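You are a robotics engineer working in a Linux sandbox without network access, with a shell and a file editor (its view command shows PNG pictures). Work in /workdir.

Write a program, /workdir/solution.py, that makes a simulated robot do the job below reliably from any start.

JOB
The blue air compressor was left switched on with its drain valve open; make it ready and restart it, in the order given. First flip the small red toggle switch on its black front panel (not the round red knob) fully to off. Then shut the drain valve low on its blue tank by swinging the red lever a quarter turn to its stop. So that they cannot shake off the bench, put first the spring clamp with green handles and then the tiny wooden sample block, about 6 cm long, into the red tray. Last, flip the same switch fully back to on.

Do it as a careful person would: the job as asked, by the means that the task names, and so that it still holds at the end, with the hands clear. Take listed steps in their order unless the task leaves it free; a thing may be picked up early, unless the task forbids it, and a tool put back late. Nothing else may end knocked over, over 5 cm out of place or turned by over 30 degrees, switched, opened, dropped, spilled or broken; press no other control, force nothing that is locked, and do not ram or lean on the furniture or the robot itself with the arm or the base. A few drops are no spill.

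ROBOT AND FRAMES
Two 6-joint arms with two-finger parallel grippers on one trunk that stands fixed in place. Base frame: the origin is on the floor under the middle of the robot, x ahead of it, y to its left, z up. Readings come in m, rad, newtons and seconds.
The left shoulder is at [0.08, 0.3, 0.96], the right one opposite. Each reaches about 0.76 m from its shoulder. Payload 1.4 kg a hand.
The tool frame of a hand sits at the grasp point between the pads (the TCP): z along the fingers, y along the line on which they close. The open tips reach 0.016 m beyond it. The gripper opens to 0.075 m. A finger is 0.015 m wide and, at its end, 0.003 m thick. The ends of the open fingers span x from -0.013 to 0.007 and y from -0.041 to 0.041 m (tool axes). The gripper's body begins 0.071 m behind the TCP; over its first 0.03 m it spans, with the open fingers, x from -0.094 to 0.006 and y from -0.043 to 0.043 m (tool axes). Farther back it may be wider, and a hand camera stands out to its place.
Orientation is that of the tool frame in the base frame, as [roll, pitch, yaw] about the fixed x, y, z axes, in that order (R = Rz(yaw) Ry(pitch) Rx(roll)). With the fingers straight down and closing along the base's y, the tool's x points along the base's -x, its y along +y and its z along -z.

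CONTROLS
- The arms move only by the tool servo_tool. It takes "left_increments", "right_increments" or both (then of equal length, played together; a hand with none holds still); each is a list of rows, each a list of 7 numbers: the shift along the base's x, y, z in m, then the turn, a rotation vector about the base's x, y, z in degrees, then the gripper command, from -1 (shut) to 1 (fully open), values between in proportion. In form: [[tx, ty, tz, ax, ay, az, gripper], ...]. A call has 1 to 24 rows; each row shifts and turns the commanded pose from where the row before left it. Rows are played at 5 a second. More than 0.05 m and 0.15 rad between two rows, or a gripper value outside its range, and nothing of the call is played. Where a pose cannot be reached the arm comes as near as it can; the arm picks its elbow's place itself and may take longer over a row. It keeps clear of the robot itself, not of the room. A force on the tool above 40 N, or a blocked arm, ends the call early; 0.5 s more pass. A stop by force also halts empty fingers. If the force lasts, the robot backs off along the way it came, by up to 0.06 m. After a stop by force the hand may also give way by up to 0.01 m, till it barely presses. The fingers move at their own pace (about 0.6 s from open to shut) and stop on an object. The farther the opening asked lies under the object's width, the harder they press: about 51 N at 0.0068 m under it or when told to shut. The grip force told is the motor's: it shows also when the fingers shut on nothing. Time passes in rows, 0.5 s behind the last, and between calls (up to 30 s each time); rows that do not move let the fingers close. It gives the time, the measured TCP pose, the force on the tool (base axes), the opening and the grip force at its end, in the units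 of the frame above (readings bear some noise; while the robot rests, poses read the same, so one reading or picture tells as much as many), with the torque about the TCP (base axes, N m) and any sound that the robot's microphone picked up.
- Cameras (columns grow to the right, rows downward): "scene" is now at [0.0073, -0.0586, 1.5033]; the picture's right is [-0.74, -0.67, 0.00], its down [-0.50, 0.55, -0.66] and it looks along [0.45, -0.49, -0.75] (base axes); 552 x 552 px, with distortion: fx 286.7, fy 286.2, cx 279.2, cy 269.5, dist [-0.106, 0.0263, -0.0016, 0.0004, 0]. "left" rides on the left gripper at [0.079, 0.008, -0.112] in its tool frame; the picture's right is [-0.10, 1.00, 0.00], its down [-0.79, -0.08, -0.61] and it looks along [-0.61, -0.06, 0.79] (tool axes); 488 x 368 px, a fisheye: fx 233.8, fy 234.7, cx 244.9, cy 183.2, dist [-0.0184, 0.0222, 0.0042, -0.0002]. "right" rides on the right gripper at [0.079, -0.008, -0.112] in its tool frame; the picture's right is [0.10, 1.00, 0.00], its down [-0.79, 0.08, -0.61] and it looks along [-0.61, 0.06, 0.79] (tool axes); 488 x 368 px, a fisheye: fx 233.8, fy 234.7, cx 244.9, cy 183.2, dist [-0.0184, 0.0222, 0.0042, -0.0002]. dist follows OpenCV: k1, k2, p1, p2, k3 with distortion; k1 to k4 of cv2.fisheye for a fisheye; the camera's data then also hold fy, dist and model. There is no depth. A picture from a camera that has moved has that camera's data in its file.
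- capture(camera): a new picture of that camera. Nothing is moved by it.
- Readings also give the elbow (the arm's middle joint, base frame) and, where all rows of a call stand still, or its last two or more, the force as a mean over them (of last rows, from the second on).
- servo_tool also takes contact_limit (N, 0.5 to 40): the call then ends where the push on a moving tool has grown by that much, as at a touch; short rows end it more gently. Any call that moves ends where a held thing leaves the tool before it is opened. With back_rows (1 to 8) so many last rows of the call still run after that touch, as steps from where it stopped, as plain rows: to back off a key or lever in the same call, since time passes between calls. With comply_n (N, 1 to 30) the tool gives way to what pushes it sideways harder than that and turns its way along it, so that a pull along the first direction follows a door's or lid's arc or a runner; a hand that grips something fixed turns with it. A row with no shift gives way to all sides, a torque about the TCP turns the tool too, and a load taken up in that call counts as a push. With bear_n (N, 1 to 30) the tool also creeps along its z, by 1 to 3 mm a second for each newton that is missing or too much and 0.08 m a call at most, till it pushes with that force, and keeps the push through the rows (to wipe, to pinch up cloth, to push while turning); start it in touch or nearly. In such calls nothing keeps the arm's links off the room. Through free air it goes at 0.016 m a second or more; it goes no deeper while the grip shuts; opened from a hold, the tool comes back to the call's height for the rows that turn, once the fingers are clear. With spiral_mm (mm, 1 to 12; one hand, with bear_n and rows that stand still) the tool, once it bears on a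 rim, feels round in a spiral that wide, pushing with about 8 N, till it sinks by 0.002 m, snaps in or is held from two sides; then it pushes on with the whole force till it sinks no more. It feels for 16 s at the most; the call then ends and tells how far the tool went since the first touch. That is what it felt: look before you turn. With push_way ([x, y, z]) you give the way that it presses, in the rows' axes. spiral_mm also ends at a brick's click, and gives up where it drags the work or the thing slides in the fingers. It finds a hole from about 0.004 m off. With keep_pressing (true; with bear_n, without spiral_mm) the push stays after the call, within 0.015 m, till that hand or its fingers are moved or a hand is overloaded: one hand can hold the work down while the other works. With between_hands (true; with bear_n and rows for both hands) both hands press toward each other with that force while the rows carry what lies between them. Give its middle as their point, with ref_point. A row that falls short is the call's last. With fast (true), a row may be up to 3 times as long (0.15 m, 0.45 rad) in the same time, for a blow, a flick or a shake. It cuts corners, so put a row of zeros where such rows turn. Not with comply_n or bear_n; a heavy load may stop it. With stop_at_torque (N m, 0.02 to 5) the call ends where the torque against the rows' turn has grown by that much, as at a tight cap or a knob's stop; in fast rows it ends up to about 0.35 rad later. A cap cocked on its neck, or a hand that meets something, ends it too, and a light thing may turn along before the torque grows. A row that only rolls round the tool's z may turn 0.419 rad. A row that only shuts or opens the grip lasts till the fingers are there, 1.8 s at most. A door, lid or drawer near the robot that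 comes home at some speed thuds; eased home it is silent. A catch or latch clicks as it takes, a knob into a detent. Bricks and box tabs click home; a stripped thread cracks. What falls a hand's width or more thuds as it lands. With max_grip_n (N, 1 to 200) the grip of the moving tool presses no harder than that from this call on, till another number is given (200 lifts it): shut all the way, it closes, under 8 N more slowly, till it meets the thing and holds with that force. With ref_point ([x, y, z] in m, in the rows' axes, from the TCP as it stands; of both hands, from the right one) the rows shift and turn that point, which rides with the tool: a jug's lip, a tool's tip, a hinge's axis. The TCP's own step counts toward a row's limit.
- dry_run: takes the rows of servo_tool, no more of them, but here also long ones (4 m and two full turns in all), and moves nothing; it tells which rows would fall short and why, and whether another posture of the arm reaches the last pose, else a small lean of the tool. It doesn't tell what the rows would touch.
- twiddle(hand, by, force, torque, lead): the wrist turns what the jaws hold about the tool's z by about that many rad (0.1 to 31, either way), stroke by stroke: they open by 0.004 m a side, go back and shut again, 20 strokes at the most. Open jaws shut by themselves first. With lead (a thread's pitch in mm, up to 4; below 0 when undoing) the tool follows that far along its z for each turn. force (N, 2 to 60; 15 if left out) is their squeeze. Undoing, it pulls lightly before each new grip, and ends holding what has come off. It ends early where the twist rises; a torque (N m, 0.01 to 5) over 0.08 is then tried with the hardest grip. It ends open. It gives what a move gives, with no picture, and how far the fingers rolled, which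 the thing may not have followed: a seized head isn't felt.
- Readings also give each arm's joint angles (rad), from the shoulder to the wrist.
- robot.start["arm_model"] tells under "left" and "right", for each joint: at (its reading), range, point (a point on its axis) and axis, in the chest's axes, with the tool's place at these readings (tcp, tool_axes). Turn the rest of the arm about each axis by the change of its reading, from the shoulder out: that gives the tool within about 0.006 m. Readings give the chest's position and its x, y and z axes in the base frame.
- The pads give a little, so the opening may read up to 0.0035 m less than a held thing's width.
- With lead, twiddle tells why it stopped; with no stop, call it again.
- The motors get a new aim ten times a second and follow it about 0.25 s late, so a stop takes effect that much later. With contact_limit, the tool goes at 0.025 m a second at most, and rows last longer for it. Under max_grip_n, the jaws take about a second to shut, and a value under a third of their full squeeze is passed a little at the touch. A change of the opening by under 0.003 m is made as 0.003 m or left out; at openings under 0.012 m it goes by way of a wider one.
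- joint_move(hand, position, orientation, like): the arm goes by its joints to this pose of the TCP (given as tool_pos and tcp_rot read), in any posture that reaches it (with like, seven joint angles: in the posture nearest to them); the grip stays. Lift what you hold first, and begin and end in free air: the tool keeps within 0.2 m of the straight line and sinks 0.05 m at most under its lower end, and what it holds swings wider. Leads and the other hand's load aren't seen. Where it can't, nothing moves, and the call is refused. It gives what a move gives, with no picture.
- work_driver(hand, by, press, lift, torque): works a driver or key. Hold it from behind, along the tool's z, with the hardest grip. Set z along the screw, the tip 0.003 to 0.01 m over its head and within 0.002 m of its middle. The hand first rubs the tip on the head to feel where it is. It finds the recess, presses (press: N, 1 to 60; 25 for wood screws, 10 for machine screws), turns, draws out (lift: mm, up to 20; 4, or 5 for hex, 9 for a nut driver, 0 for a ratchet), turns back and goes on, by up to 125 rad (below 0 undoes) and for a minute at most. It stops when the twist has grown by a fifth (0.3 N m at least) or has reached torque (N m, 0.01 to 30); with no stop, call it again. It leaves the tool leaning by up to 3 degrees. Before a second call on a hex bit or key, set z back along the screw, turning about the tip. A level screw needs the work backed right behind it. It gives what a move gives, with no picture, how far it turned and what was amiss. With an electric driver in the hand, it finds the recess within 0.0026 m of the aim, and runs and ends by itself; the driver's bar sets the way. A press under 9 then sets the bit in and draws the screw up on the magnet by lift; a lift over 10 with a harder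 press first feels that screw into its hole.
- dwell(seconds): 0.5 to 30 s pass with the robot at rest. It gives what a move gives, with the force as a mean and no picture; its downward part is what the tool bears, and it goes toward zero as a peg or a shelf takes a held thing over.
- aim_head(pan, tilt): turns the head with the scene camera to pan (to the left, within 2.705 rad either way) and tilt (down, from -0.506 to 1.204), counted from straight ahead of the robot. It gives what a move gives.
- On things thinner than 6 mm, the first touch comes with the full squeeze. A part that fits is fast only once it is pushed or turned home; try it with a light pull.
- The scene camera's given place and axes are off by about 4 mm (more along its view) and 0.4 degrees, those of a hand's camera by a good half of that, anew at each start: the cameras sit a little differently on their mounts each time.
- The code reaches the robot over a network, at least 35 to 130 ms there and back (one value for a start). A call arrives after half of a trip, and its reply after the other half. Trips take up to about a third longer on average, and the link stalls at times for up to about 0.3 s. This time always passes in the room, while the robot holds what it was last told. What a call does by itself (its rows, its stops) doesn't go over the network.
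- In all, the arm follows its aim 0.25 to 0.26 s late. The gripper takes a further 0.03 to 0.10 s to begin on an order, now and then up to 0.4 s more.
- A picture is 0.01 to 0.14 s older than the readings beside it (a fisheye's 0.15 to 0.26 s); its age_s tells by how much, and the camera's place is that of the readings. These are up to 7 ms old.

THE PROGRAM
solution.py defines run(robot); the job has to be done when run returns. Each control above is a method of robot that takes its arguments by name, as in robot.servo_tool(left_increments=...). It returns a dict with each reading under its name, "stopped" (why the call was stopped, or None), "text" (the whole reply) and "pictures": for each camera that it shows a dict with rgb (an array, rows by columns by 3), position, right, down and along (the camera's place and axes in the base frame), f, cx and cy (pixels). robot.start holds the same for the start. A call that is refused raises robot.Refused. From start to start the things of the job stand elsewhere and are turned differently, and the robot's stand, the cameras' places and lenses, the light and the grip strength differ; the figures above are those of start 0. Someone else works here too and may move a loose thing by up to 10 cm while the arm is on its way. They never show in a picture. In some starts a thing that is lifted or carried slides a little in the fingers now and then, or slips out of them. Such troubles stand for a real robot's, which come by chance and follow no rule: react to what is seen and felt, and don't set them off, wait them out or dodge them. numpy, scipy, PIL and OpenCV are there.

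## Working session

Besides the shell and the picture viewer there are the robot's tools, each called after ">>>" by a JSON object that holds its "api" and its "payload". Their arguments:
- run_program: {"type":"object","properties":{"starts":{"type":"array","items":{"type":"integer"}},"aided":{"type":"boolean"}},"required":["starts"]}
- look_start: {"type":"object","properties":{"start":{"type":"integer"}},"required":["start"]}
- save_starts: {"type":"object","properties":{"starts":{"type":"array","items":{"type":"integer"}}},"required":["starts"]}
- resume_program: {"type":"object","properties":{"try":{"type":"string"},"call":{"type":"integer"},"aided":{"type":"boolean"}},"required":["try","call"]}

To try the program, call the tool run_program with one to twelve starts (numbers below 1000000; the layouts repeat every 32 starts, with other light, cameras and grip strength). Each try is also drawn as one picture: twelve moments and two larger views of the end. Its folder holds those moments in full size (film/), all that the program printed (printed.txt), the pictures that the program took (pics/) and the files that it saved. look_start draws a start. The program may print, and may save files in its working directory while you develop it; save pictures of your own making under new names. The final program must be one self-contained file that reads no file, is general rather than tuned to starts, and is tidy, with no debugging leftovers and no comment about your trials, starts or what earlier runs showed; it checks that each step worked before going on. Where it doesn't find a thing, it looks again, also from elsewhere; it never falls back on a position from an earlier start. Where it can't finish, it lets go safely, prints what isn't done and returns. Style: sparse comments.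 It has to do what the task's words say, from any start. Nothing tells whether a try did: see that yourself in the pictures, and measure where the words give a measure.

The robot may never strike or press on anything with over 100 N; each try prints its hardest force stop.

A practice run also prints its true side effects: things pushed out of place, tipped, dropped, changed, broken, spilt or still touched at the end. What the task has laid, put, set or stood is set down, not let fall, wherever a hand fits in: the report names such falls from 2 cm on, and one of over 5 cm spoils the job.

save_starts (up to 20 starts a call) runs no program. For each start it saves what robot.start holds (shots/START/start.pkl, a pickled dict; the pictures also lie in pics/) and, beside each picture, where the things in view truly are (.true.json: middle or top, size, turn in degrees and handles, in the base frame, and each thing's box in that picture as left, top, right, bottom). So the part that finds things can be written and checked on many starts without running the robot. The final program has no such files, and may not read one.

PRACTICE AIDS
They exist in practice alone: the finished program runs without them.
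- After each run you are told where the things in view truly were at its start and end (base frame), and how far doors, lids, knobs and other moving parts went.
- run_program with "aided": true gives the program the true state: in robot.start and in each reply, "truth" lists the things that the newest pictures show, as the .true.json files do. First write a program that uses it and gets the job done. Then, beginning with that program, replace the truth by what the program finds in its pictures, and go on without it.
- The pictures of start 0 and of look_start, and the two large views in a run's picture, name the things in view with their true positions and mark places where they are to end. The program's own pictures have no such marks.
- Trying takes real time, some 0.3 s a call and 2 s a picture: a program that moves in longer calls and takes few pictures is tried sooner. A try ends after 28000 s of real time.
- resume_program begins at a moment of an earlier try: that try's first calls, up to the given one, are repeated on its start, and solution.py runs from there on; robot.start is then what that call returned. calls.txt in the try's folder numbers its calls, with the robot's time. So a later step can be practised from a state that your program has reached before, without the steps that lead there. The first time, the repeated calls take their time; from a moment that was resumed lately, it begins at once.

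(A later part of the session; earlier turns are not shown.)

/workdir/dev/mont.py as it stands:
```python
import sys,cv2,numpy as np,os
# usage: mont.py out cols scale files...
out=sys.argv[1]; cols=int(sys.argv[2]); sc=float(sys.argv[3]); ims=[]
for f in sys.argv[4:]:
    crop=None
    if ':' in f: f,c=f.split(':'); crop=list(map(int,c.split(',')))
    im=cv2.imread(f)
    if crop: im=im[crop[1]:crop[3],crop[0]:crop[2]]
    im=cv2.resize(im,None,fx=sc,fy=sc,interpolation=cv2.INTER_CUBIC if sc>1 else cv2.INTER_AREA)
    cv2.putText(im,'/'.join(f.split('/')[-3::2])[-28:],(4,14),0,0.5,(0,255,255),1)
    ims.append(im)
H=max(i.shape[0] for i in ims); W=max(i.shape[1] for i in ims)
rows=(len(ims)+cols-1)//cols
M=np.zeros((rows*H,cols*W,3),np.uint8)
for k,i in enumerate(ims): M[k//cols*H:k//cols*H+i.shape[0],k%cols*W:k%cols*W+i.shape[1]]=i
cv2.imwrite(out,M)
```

```bash
cd /workdir; P=runs/052_start1110/pics; python dev/mont.py /tmp/m1.png 3 1 $P/016_left.png $P/043_left.png $P/217_left.png $P/220_left.png $P/223_left.png $P/236_left.png $P/239_left.png $P/256_left.png $P/281_left.png; sed -n '205,230p' runs/052_start1110/calls.txt | cut -c1-200
```

```text
205 373.2 s servo_tool
206 374.3 s dwell
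207 374.4 s capture
208 376.1 s servo_tool
209 377.1 s dwell
210 377.2 s capture
211 381.8 s servo_tool
212 385.4 s servo_tool
213 386.4 s aim_head
214 387.4 s dwell
215 387.5 s capture
216 389.2 s aim_head
217 390.2 s dwell
218 390.3 s capture
219 409.3 s servo_tool
220 412.6 s servo_tool
221 413.7 s dwell
222 413.7 s capture
223 415.3 s servo_tool
224 416.3 s dwell
225 416.4 s capture
226 418.2 s servo_tool
227 419.3 s dwell
228 419.3 s capture
229 423.9 s servo_tool
230 427.4 s servo_tool
```

View /tmp/m1.png

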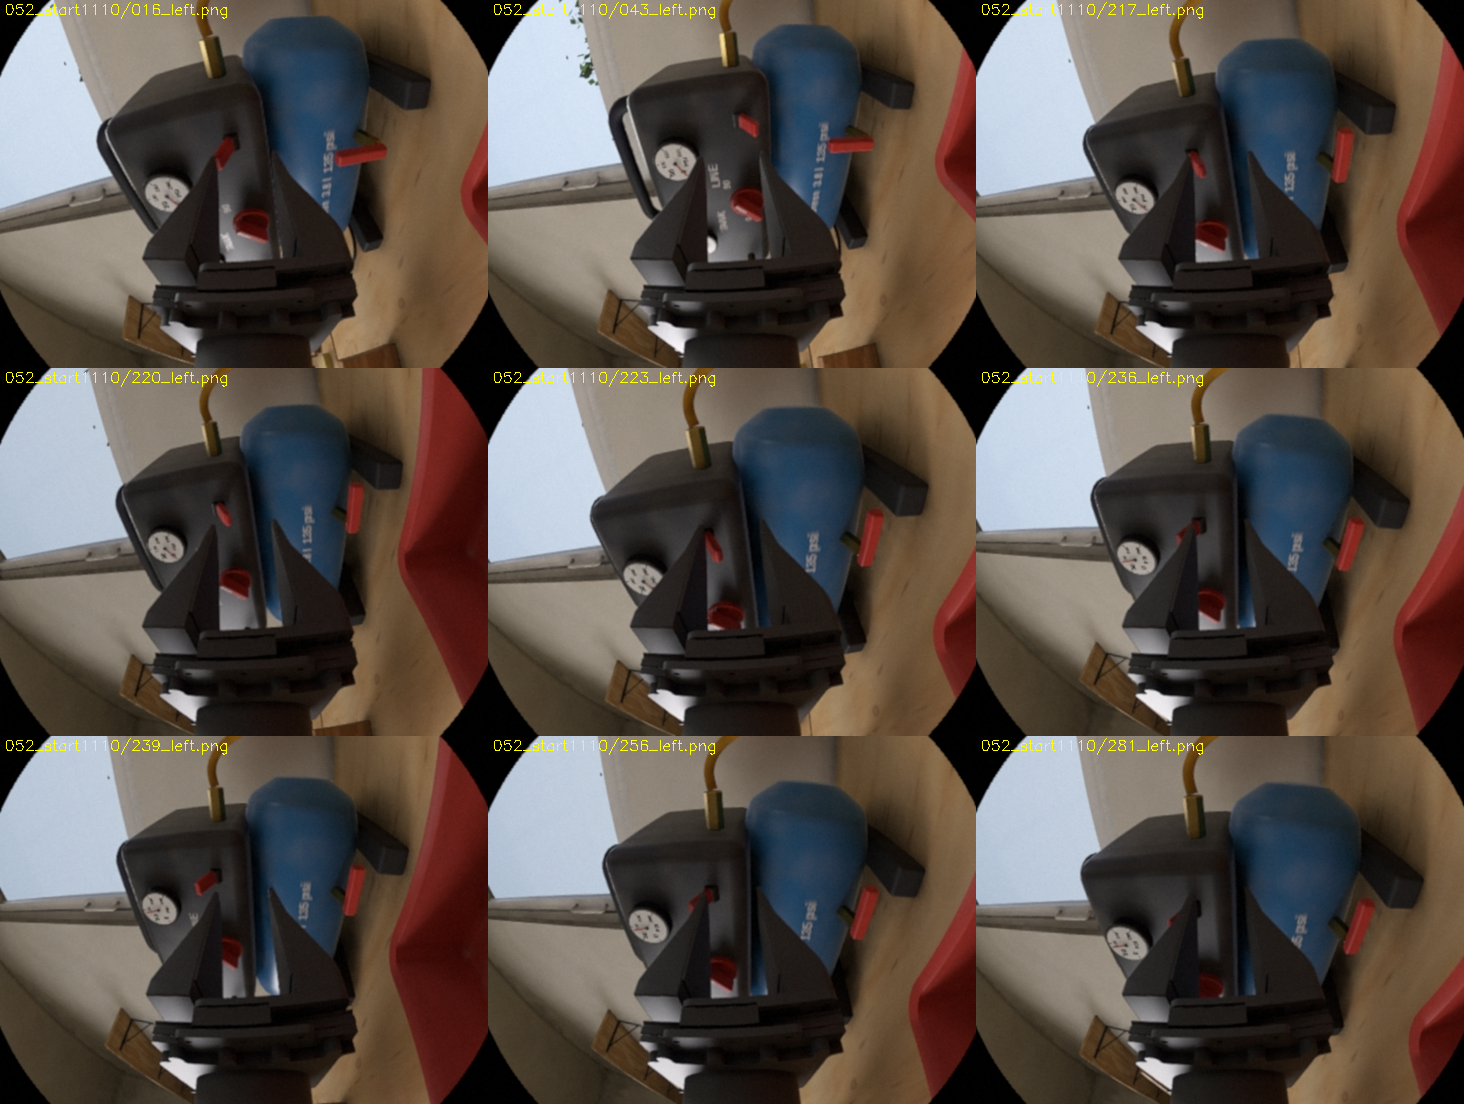

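```bash
cd /workdir; sed -n '190,232p' runs/052_start1110/calls.txt | cut -c1-200; cat dev/parts/50_arm*; grep -n "def let_go" -A25 dev/parts/80_carry*
```

```text
190 332.4 s servo_tool
191 333.4 s dwell
192 333.5 s capture
193 337.8 s servo_tool
194 341.4 s servo_tool
195 342.4 s aim_head
196 343.5 s dwell
197 343.6 s capture
198 345.4 s aim_head
199 346.4 s dwell
200 346.5 s capture
201 367.2 s servo_tool
202 370.6 s servo_tool
203 371.6 s dwell
204 371.7 s capture
205 373.2 s servo_tool
206 374.3 s dwell
207 374.4 s capture
208 376.1 s servo_tool
209 377.1 s dwell
210 377.2 s capture
211 381.8 s servo_tool
212 385.4 s servo_tool
213 386.4 s aim_head
214 387.4 s dwell
215 387.5 s capture
216 389.2 s aim_head
217 390.2 s dwell
218 390.3 s capture
219 409.3 s servo_tool
220 412.6 s servo_tool
221 413.7 s dwell
222 413.7 s capture
223 415.3 s servo_tool
224 416.3 s dwell
225 416.4 s capture
226 418.2 s servo_tool
227 419.3 s dwell
228 419.3 s capture
229 423.9 s servo_tool
230 427.4 s servo_tool
231 428.5 s aim_head
232 429.6 s dwell


class Trouble(Exception):
    """A step cannot be done."""


class Arm:
    """One arm. `read` holds its joint readings; `error`, which the hand camera measures, makes them true."""

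    FRICTION = np.array([4, 14, 8, 6, 5, 3]) * 1e-3
    STIFFNESS = np.array([80, 80, 80, 10, 10, 10])
    DOUBT = np.array([12, 15, 20, 45, 35, 35]) * 1e-3

    def __init__(self, world, robot, side):
        self.world, self.robot, self.side, self.sign = world, robot, side, 1 if side == 'left' else -1
        self.chain = Chain(robot.start['arm_model'][side], np.array(robot.start['chest position']))
        self.error, self.grip = np.zeros(6), 1.0
        self.load, self.origin = [], None  # the parts of a held thing in the tool frame, and where it was taken
        self.note(robot.start)
        self.aim, self.adrift = self.read.copy(), False
        self.stalls = []  # postures that it did not get to
        self.drag = np.array([-self.FRICTION, self.FRICTION])  # how far each joint trails its aim, either way
        view, (p, R) = View(robot.start['pictures'][side]), self.pose()
        self.camera = view.moved(R.T @ (view.p - p), R.T @ view.R)

    def note(self, reply):
        R = Rotation.from_euler('xyz', reply[self.side + '_tcp_rot']).as_matrix()
        self.read = self.chain.ik(np.array(reply[self.side + '_tool_pos']), R)[0]
        self.width, self.reply = reply[self.side + '_width'], reply
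        self.force = np.array(reply[self.side + '_ft_force'])  # dev

    @property
    def q(self):
        return self.read + self.error

    def pose(self):
        return self.chain.fk(self.q)

    def solve(self, p, R):
        """Joint angles for poses, the elbow never quite straight, and the angle that is left to the nearest joint limit."""
        q, beyond = self.chain.ik(p, R)
        # The straighter the elbow, the earlier the wrist may meet its stop.
        high = self.chain.high - 0.03 / np.maximum(q[..., 2:3], 0.2) * np.eye(6)[3]
        spare = np.minimum(q - self.error - self.chain.low - [0, 0, 0.25, 0, 0, 0], high - q + self.error)
        q = q + np.maximum(0.2 - q[..., 2:3], 0) * [0, -0.5, 1, -0.5, 0, 0]
        return q, np.where(beyond > 0, -1.0, spare.min(-1))

    def raised(self, q, height):
        """The shoulder alone lifts the hand: nearly straight up, and within reach from any posture."""
        radius = np.linalg.norm((self.chain.fk(q)[0] - self.chain.base)[..., :2], axis=-1) - self.chain.links[0]
        return q - (height / radius)[..., None] * np.eye(6)[1]

    def shunned(self, q):
        """How much like those that it did not get to these postures are, at whatever height."""
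        return sum(short(np.abs(np.delete(q - stall, 1, -1)).max(-1), 0.4) for stall in self.stalls)

    def gaps(self, q, opening, poses, without=()):
        """Clearance of the fingers with the space between them, that of the rest, and the height of all but the tips."""
        p, R = self.chain.fk(q)
        fingers, rest, roots = hand_points(opening)
        between = box((0,), np.linspace(0.004 - opening / 2, opening / 2 - 0.004, 11), (0.012,))
        fingers, between, roots, rest = (carried(points, p, R) for points in (np.vstack([fingers, *self.load]), between, roots, rest))
        joints = self.chain.joints(q)
        links = np.stack([joints[..., 1, :] * (1 - t) + joints[..., 2, :] * t for t in (0.0, 0.4, 0.7, 1.0)] +
                         [joints[..., 3, :] + 0.01 * UP], -2)
        gap = [distance(points, poses, without).min(-1) for points in (fingers, between, roots, rest, links)]
        return (np.min([gap[0], gap[1] - 0.004, gap[2] - 0.003], 0), np.minimum(gap[3], gap[4] - LINK_RADIUS),
                np.concatenate([roots[..., 2], rest[..., 2], links[..., 2] - LINK_RADIUS], -1).min(-1) - BENCH)

    def between(self, knots, step):
        """Joint angles along a path, the TCP going about `step` from one to the next."""
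        out = [knots[0]]
        for a, b in zip(knots[:-1], knots[1:]):
            p, R = self.chain.fk(np.linspace(a, b, 9))
            turns = Rotation.from_matrix(R[1:] @ np.swapaxes(R[:-1], 1, 2)).magnitude()
            length = 8 * max(np.linalg.norm(np.diff(p, axis=0), axis=1).max(), 0.3 * turns.max())
            out += list(np.linspace(a, b, int(length / step) + 2)[1:])
        return np.array(out)

    def play(self, aims, step=0.035, **options):
        """Leads the motors' aim through these readings. False if the robot stopped on the way or cut the aim short."""
        aims = np.clip(aims, self.chain.low + [0.01, 0.01, 0.15, 0.01, 0.01, 0.01], self.chain.high - 0.01)
        p, R = self.chain.fk(self.between([self.aim, *aims], step))
        turns = Rotation.from_matrix(R[1:] @ np.swapaxes(R[:-1], 1, 2)).as_rotvec(degrees=True)
        rows = np.c_[np.diff(p, axis=0), turns, np.full(len(turns), self.grip)]
        for part in np.array_split(rows, (len(rows) + 23) // 24):
            reply = self.robot.servo_tool(**{self.side + '_increments': part.tolist()}, **options)
            self.note(reply)
            if reply['stopped'] or 'out of reach' in reply['text']:
                for arm in self.world.arms:
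                    arm.aim, arm.adrift = arm.read.copy(), True
                trace('STOPPED', reply['stopped'])  # dev
                return False
        self.aim = aims[-1]
        return True

    def off(self, reading):
        """How far the hand is from where it would be at these readings: shift and turn."""
        p, R = self.chain.fk(np.array([self.read, reading]))
        return np.array([np.linalg.norm(p[0] - p[1]), Rotation.from_matrix(R[0] @ R[1].T).magnitude()])

    def go(self, *path, step=0.035, within=None):
        """Moves through true joint angles, each aimed ahead by what friction holds it back. False if it is blocked."""
        path = np.array(path) - self.error
        for _ in range(5 if within else 1):
            start, lead, aims = self.read, self.aim - self.read, []
            for a, b in zip([start, *path], path):
                lead = np.select([b - a > 0.002, b - a < -0.002],
                                 [np.maximum(lead, self.drag[1]), np.minimum(lead, self.drag[0])], lead)
                aims += [a + lead, b + lead]
            if not self.play(aims, step):
                return False
            lag, moved = self.aim - self.read, self.read - start
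            trace('  go', self.side[0], _, np.round((self.chain.fk(self.read)[0] - self.chain.fk(path[-1])[0]) * 1000, 1), '%.1f deg' % (self.off(path[-1])[1] / DEG), 'moved', np.round(moved * 1000), 'lag', np.round(lag * 1000), level=2)  # dev
            if (self.off(self.aim) > (0.04, 0.09)).any():
                trace('BLOCKED')  # dev
                self.play([self.read])
                self.adrift = True
                return False
            if len(path) == 1 and np.abs(moved).max() < 0.4:
                self.drag += 0.5 * (np.clip(lag, -0.04, 0.04) - self.drag) * (np.outer([-1, 1], moved) > 0.003)
            if within and (self.off(path[-1]) < (within, 12 * within)).all():
                break
            path = path[-1:]
        return True

    def press(self, force):
        """Pushes with the fingertips by setting each joint's aim off as far as its stiffness asks."""
        p, R = self.chain.fk(self.read + np.vstack([np.zeros(6), 1e-5 * np.eye(6)]))
        tips = p + R @ TIP
        self.play([self.read + (tips[1:] - tips[0]) / 1e-5 @ force / self.STIFFNESS], step=0.02)

    def recover(self):
        """After a stop the motors' aim is not known; a move by the joints, in free air, sets it anew."""
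        if self.adrift:
            keys = {'position': '_tool_pos', 'orientation': '_tcp_rot', 'like': '_joint angles'}
            try:
                reply = self.robot.joint_move(hand=self.side, **{k: self.reply[self.side + v] for k, v in keys.items()})
            except self.robot.Refused:
                return
            self.aim, self.adrift = self.read.copy(), False
            self.note(reply)

    def close_in(self, way):
        """Goes forward to way(0) in stages, which makes up errors without any joint turning back."""
        p, R = self.chain.fk(way(0.0))
        if not (self.go(way(0.025)) and self.go(way(0.02), within=0.003) and self.go(way(0.015), way(0.0), step=0.005)):
            return False
        # What then lacks in depth is hardly made up, for the tips may be touching.
        lacking = max((p - self.pose()[0]) @ R[:, 2] - 0.002, 0)
        return lacking < 0.007 and self.go(self.solve(p - lacking * R[:, 2], R)[0], within=0.004)

    def draw_back(self, way):
        p, R = self.pose()
        self.go(self.solve(p - way * R[:, 2], R)[0], step=0.008)

    def set_grip(self, width):
        self.grip = float(np.clip(2 * width / 0.075 - 1, -1, 1))

    def open_to(self, width, **options):
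        self.set_grip(width)
        self.play([self.aim], **options)

    def travel(self, goal, poses, within=None):
        """Goes to `goal` over the things on the bench, raising both ends of the way as much as is needed."""
        self.recover()
        start, routes = self.q, []
        for up, down in itertools.product((0.0, 0.05, 0.12, 0.22), repeat=2):
            a, b = self.raised(start, up), self.raised(goal, down)
            for fold in (0.0, 0.5):
                middle = (a + b) / 2 + fold * np.array([0, -1.0, 0.8, 0, 0, 0])
                knots = [start] + [a] * (up > 0) + [middle] * (fold > 0) + [b] * (down > 0) + [goal]
                if (np.array(knots[1:-1]).reshape(-1, 6) > self.chain.high - 0.03).any():
                    continue
                q = self.between(knots, 0.02)
                fingers, rest, height = self.gaps(q, self.width, poses)
                p, R = self.chain.fk(q)
                tips = carried(np.vstack([TIP, *self.load]), p, R)[..., 2].min(-1) - BENCH
                away = np.minimum(*(np.linalg.norm((p - end)[:, :2], axis=1) for end in p[[0, -1]]))
                gap = np.minimum(np.minimum(fingers, rest), np.where(away > 0.03, np.minimum(tips, height) - CLUTTER, 1))
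                cost = short(gap, 0.045).sum() + 0.004 * len(q)
                if self.load:  # what slips out of the fingers has to stay on the bench
                    cost += (short(self.world.from_edge(p), 0.14) * np.maximum(tips, 0) / 0.03).sum()
                routes.append((cost, gap.min() - min(gap[0], gap[-1], 0.02), knots))
        _, margin, knots = min(routes, key=lambda route: route[0] + 100 * (route[1] < -0.008))
        trace(' travel', self.side, len(knots), 'cost %.2f margin %.3f' % (_, margin), level=2)  # dev
        if margin < -0.008:
            raise Trouble('no free way for the %s arm' % self.side)
        if not self.go(*knots[1:], within=within):
            if self.load and self.width < 0.003:
                raise Trouble('the %s hand lost what it held' % self.side)
            self.stalls.append(goal)
            raise Trouble('the %s arm was stopped on its way' % self.side)

    def views(self, view):
        """A picture of the hand camera as a function that gives its View for any joint angles."""
        view = view.moved(self.camera.p, self.camera.R).without(hand_parts(self.width)[:3] + self.load, 4)

        def at(q):
            p, R = self.chain.fk(q)
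            return view.moved(p + R @ view.p, R @ view.R)
        return at

    def look(self):
        """A new picture, as a function that gives its View for any joint error."""
        self.note(self.robot.dwell(seconds=0.5))
        at, read = self.views(View(self.robot.capture(camera=self.side)['pictures'][self.side])), self.read
        return lambda error: at(read + error)

    def measured(self, views, marks):
        """The joint error with which shapes of known place fit a picture best."""
        fits = [refine(lambda x: (views(x), marks), guess, self.error, self.DOUBT, (20, 14, 10, 6, 4, 3))
                for guess in (self.error, align(views, self.error, self.DOUBT, marks))]
        return max(fits, key=lambda x: np.dot(*match(views(x), marks)) - 0.02 * (((x - self.error) / self.DOUBT) ** 2).sum())

    def vantage(self, q, shape, poses):
        """Joint angles that hover near `q` and bring as much of a shape into sight as can be."""
        (p, R), at = self.chain.fk(q), self.views(self.camera)
        shift, height = np.array(list(itertools.product((-0.03, 0.0, 0.03, 0.06, 0.09), (HOVER, HOVER + 0.03)))).T
        q, spare = self.solve(p + np.outer(shift, R[:, 0] * [1, 1, 0]) / np.hypot(*R[:2, 0]), R)
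        q = self.raised(q, height)
        fingers, rest, height_of_rest = self.gaps(q, 0.075, poses)
        sight = [np.mean([match(view.moved(view.p + [*off, 0], view.R), shape)[1] for off in grid(0.02, 0.02)[::2]])
                 for view in map(at, q)]
        cost = 2 * height + np.abs(shift) / 2 + 2 * short(np.minimum(fingers, rest), 0.035) + (spare < 0.04) * 10
        return q[(cost + short(height_of_rest, CLUTTER) - sight).argmin()]

    def lookout(self, place, poses):
        """The cost and the joint angles for seeing all round a place from as steeply above as can be."""
        heading = np.arctan2(*(place - self.chain.base[:2])[::-1])
        slant, yaw, pitch, roll = DEG * np.array(list(itertools.product(
            range(0, 41, 10), range(-40, 41, 20), range(30, 91, 10), range(-110, 111, 55)))).T
        R = tool_rot(heading + yaw, pitch, roll)
        p = np.r_[place, BENCH] + 0.27 * (rot(2, heading) @ rot(1, -slant))[..., 2] - R @ self.camera.p
        q, spare = self.solve(p, R)
        view, around = self.camera.without(hand_parts(self.width)[:3], 4), grid(0.13, 0.065) + place
        hidden = sample(view.hidden.astype(np.float32), view.project((np.c_[around, np.full(25, BENCH)] - p[:, None]) @ R), 1.0)
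        cost = 3 * hidden.mean(1) + slant + 0.1 * np.abs(q - self.q).max(1) + self.shunned(q) + 10 * (spare < 0.05)
        best = np.argsort(cost)[:80]
        cost = cost[best] + 10 * short(np.min(self.gaps(q[best], self.width, poses), 0), 0.04)
        return cost.min(), q[best[cost.argmin()]]

    def hidden_in(self, view):
        joints = self.chain.joints(self.q)
        cube = box(*[(-0.034, 0.034)] * 3) @ rot(2, self.q[0]).T
        links = np.vstack([np.linspace(a, b, 6) for a, b in zip(joints[:-1], joints[1:])])[:, None] + cube
        parts = [*links, *(carried(part, *self.pose()) for part in hand_parts(self.width))]
        return view.without([part for part in parts if ((part - view.p) @ view.R[:, 2]).min() > 0.05], 4)
292:def let_go(world):
293-    """Whatever still hangs in a hand is set down where it was taken."""
294-    for arm in world.arms:
295-        if arm.load and arm.width > 0.003:
296-            arm.travel(arm.raised(arm.origin, HOVER), world.poses)
297-            arm.go(arm.raised(arm.origin, 0.025), arm.origin, step=0.015, within=0.003)
298-            arm.open_to(min(arm.width + RELEASE, 0.075))
299-            arm.go(arm.raised(arm.q, HOVER))
300-        arm.load = []
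301-
302-
303-def locate(world, name):
304-    """Finds a thing with the head camera, else with the hand cameras from all over the work place."""
305-    world.employ(None)
306-    world.poses.pop(name, None)
307-    for turn in (0.0, 0.35, -0.35):
308-        world.employ(None)
309-        view = world.overview(rot(2, turn)[:2, :2] @ world.centre)
310-        world.get_bearings(view)
311-        for other in FORMS.keys() - {name}:
312-            world.spot(view, world.looks_of(other), 0.8)
313-        if world.spot(view, world.looks_of(name), min(0.62 + 0.06 * len(world.refuted), 0.8), world.refuted):
314-            if not world.in_tray(world.poses[name]) or world.confirm(name):
315-                return
316-    places = list(placed(box((-0.32, -0.16), (0.0, -0.19, 0.19), (0,)), world.poses['compressor']))
317-    places.insert(0 if name in world.handled else len(places), world.poses['tray'])
```

```bash
cd /workdir; P=runs/052_start1110/pics; python dev/mont.py /tmp/m1.png 3 2.5 $P/217_left.png:130,60,330,260 $P/220_left.png:130,60,330,260 $P/223_left.png:130,60,330,260 $P/236_left.png:130,60,330,260 $P/239_left.png:130,60,330,260 $P/043_left.png:130,60,330,260; for f in 016 043 217 220 223 236 239; do cat $P/${f}_left.json | tr -d '\n ' | cut -c1-400; echo; done
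```

```text
{"position":[0.5812,-0.0491,1.071],"right":[-0.0222,0.0863,-0.996],"down":[-0.6335,0.7695,0.0809],"along":[0.7734,0.6328,0.0377],"f":233.8,"cx":244.9,"cy":183.2,"fy":234.7,"dist":[-0.0184,0.0222,0.0042,-0.0002],"model":"fisheye","age_s":0.167}

{"position":[0.5436,-0.0361,1.0883],"right":[0.0339,0.0136,-0.9993],"down":[-0.588,0.8088,-0.0089],"along":[0.8082,0.5879,0.0355],"f":233.8,"cx":244.9,"cy":183.2,"fy":234.7,"dist":[-0.0184,0.0222,0.0042,-0.0002],"model":"fisheye","age_s":0.169}

{"position":[0.5674,-0.055,1.0398],"right":[0.0936,0.0638,-0.9936],"down":[-0.5906,0.8069,-0.0038],"along":[0.8015,0.5872,0.1132],"f":233.8,"cx":244.9,"cy":183.2,"fy":234.7,"dist":[-0.0184,0.0222,0.0042,-0.0002],"model":"fisheye","age_s":0.193}

{"position":[0.5396,-0.0554,1.0403],"right":[0.095,0.0568,-0.9939],"down":[-0.5931,0.8051,-0.0108],"along":[0.7995,0.5905,0.1102],"f":233.8,"cx":244.9,"cy":183.2,"fy":234.7,"dist":[-0.0184,0.0222,0.0042,-0.0002],"model":"fisheye","age_s":0.191}

{"position":[0.59,-0.053,1.0447],"right":[0.1023,0.0557,-0.9932],"down":[-0.5977,0.8016,-0.0166],"along":[0.7952,0.5953,0.1153],"f":233.8,"cx":244.9,"cy":183.2,"fy":234.7,"dist":[-0.0184,0.0222,0.0042,-0.0002],"model":"fisheye","age_s":0.192}

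{"position":[0.5721,-0.0555,1.0411],"right":[0.1797,-0.0346,-0.9831],"down":[-0.5831,0.8011,-0.1348],"along":[0.7923,0.5974,0.1238],"f":233.8,"cx":244.9,"cy":183.2,"fy":234.7,"dist":[-0.0184,0.0222,0.0042,-0.0002],"model":"fisheye","age_s":0.194}

{"position":[0.5442,-0.0557,1.0327],"right":[0.1635,-0.0247,-0.9863],"down":[-0.5858,0.8019,-0.1172],"along":[0.7938,0.5969,0.1166],"f":233.8,"cx":244.9,"cy":183.2,"fy":234.7,"dist":[-0.0184,0.0222,0.0042,-0.0002],"model":"fisheye","age_s":0.172}
```

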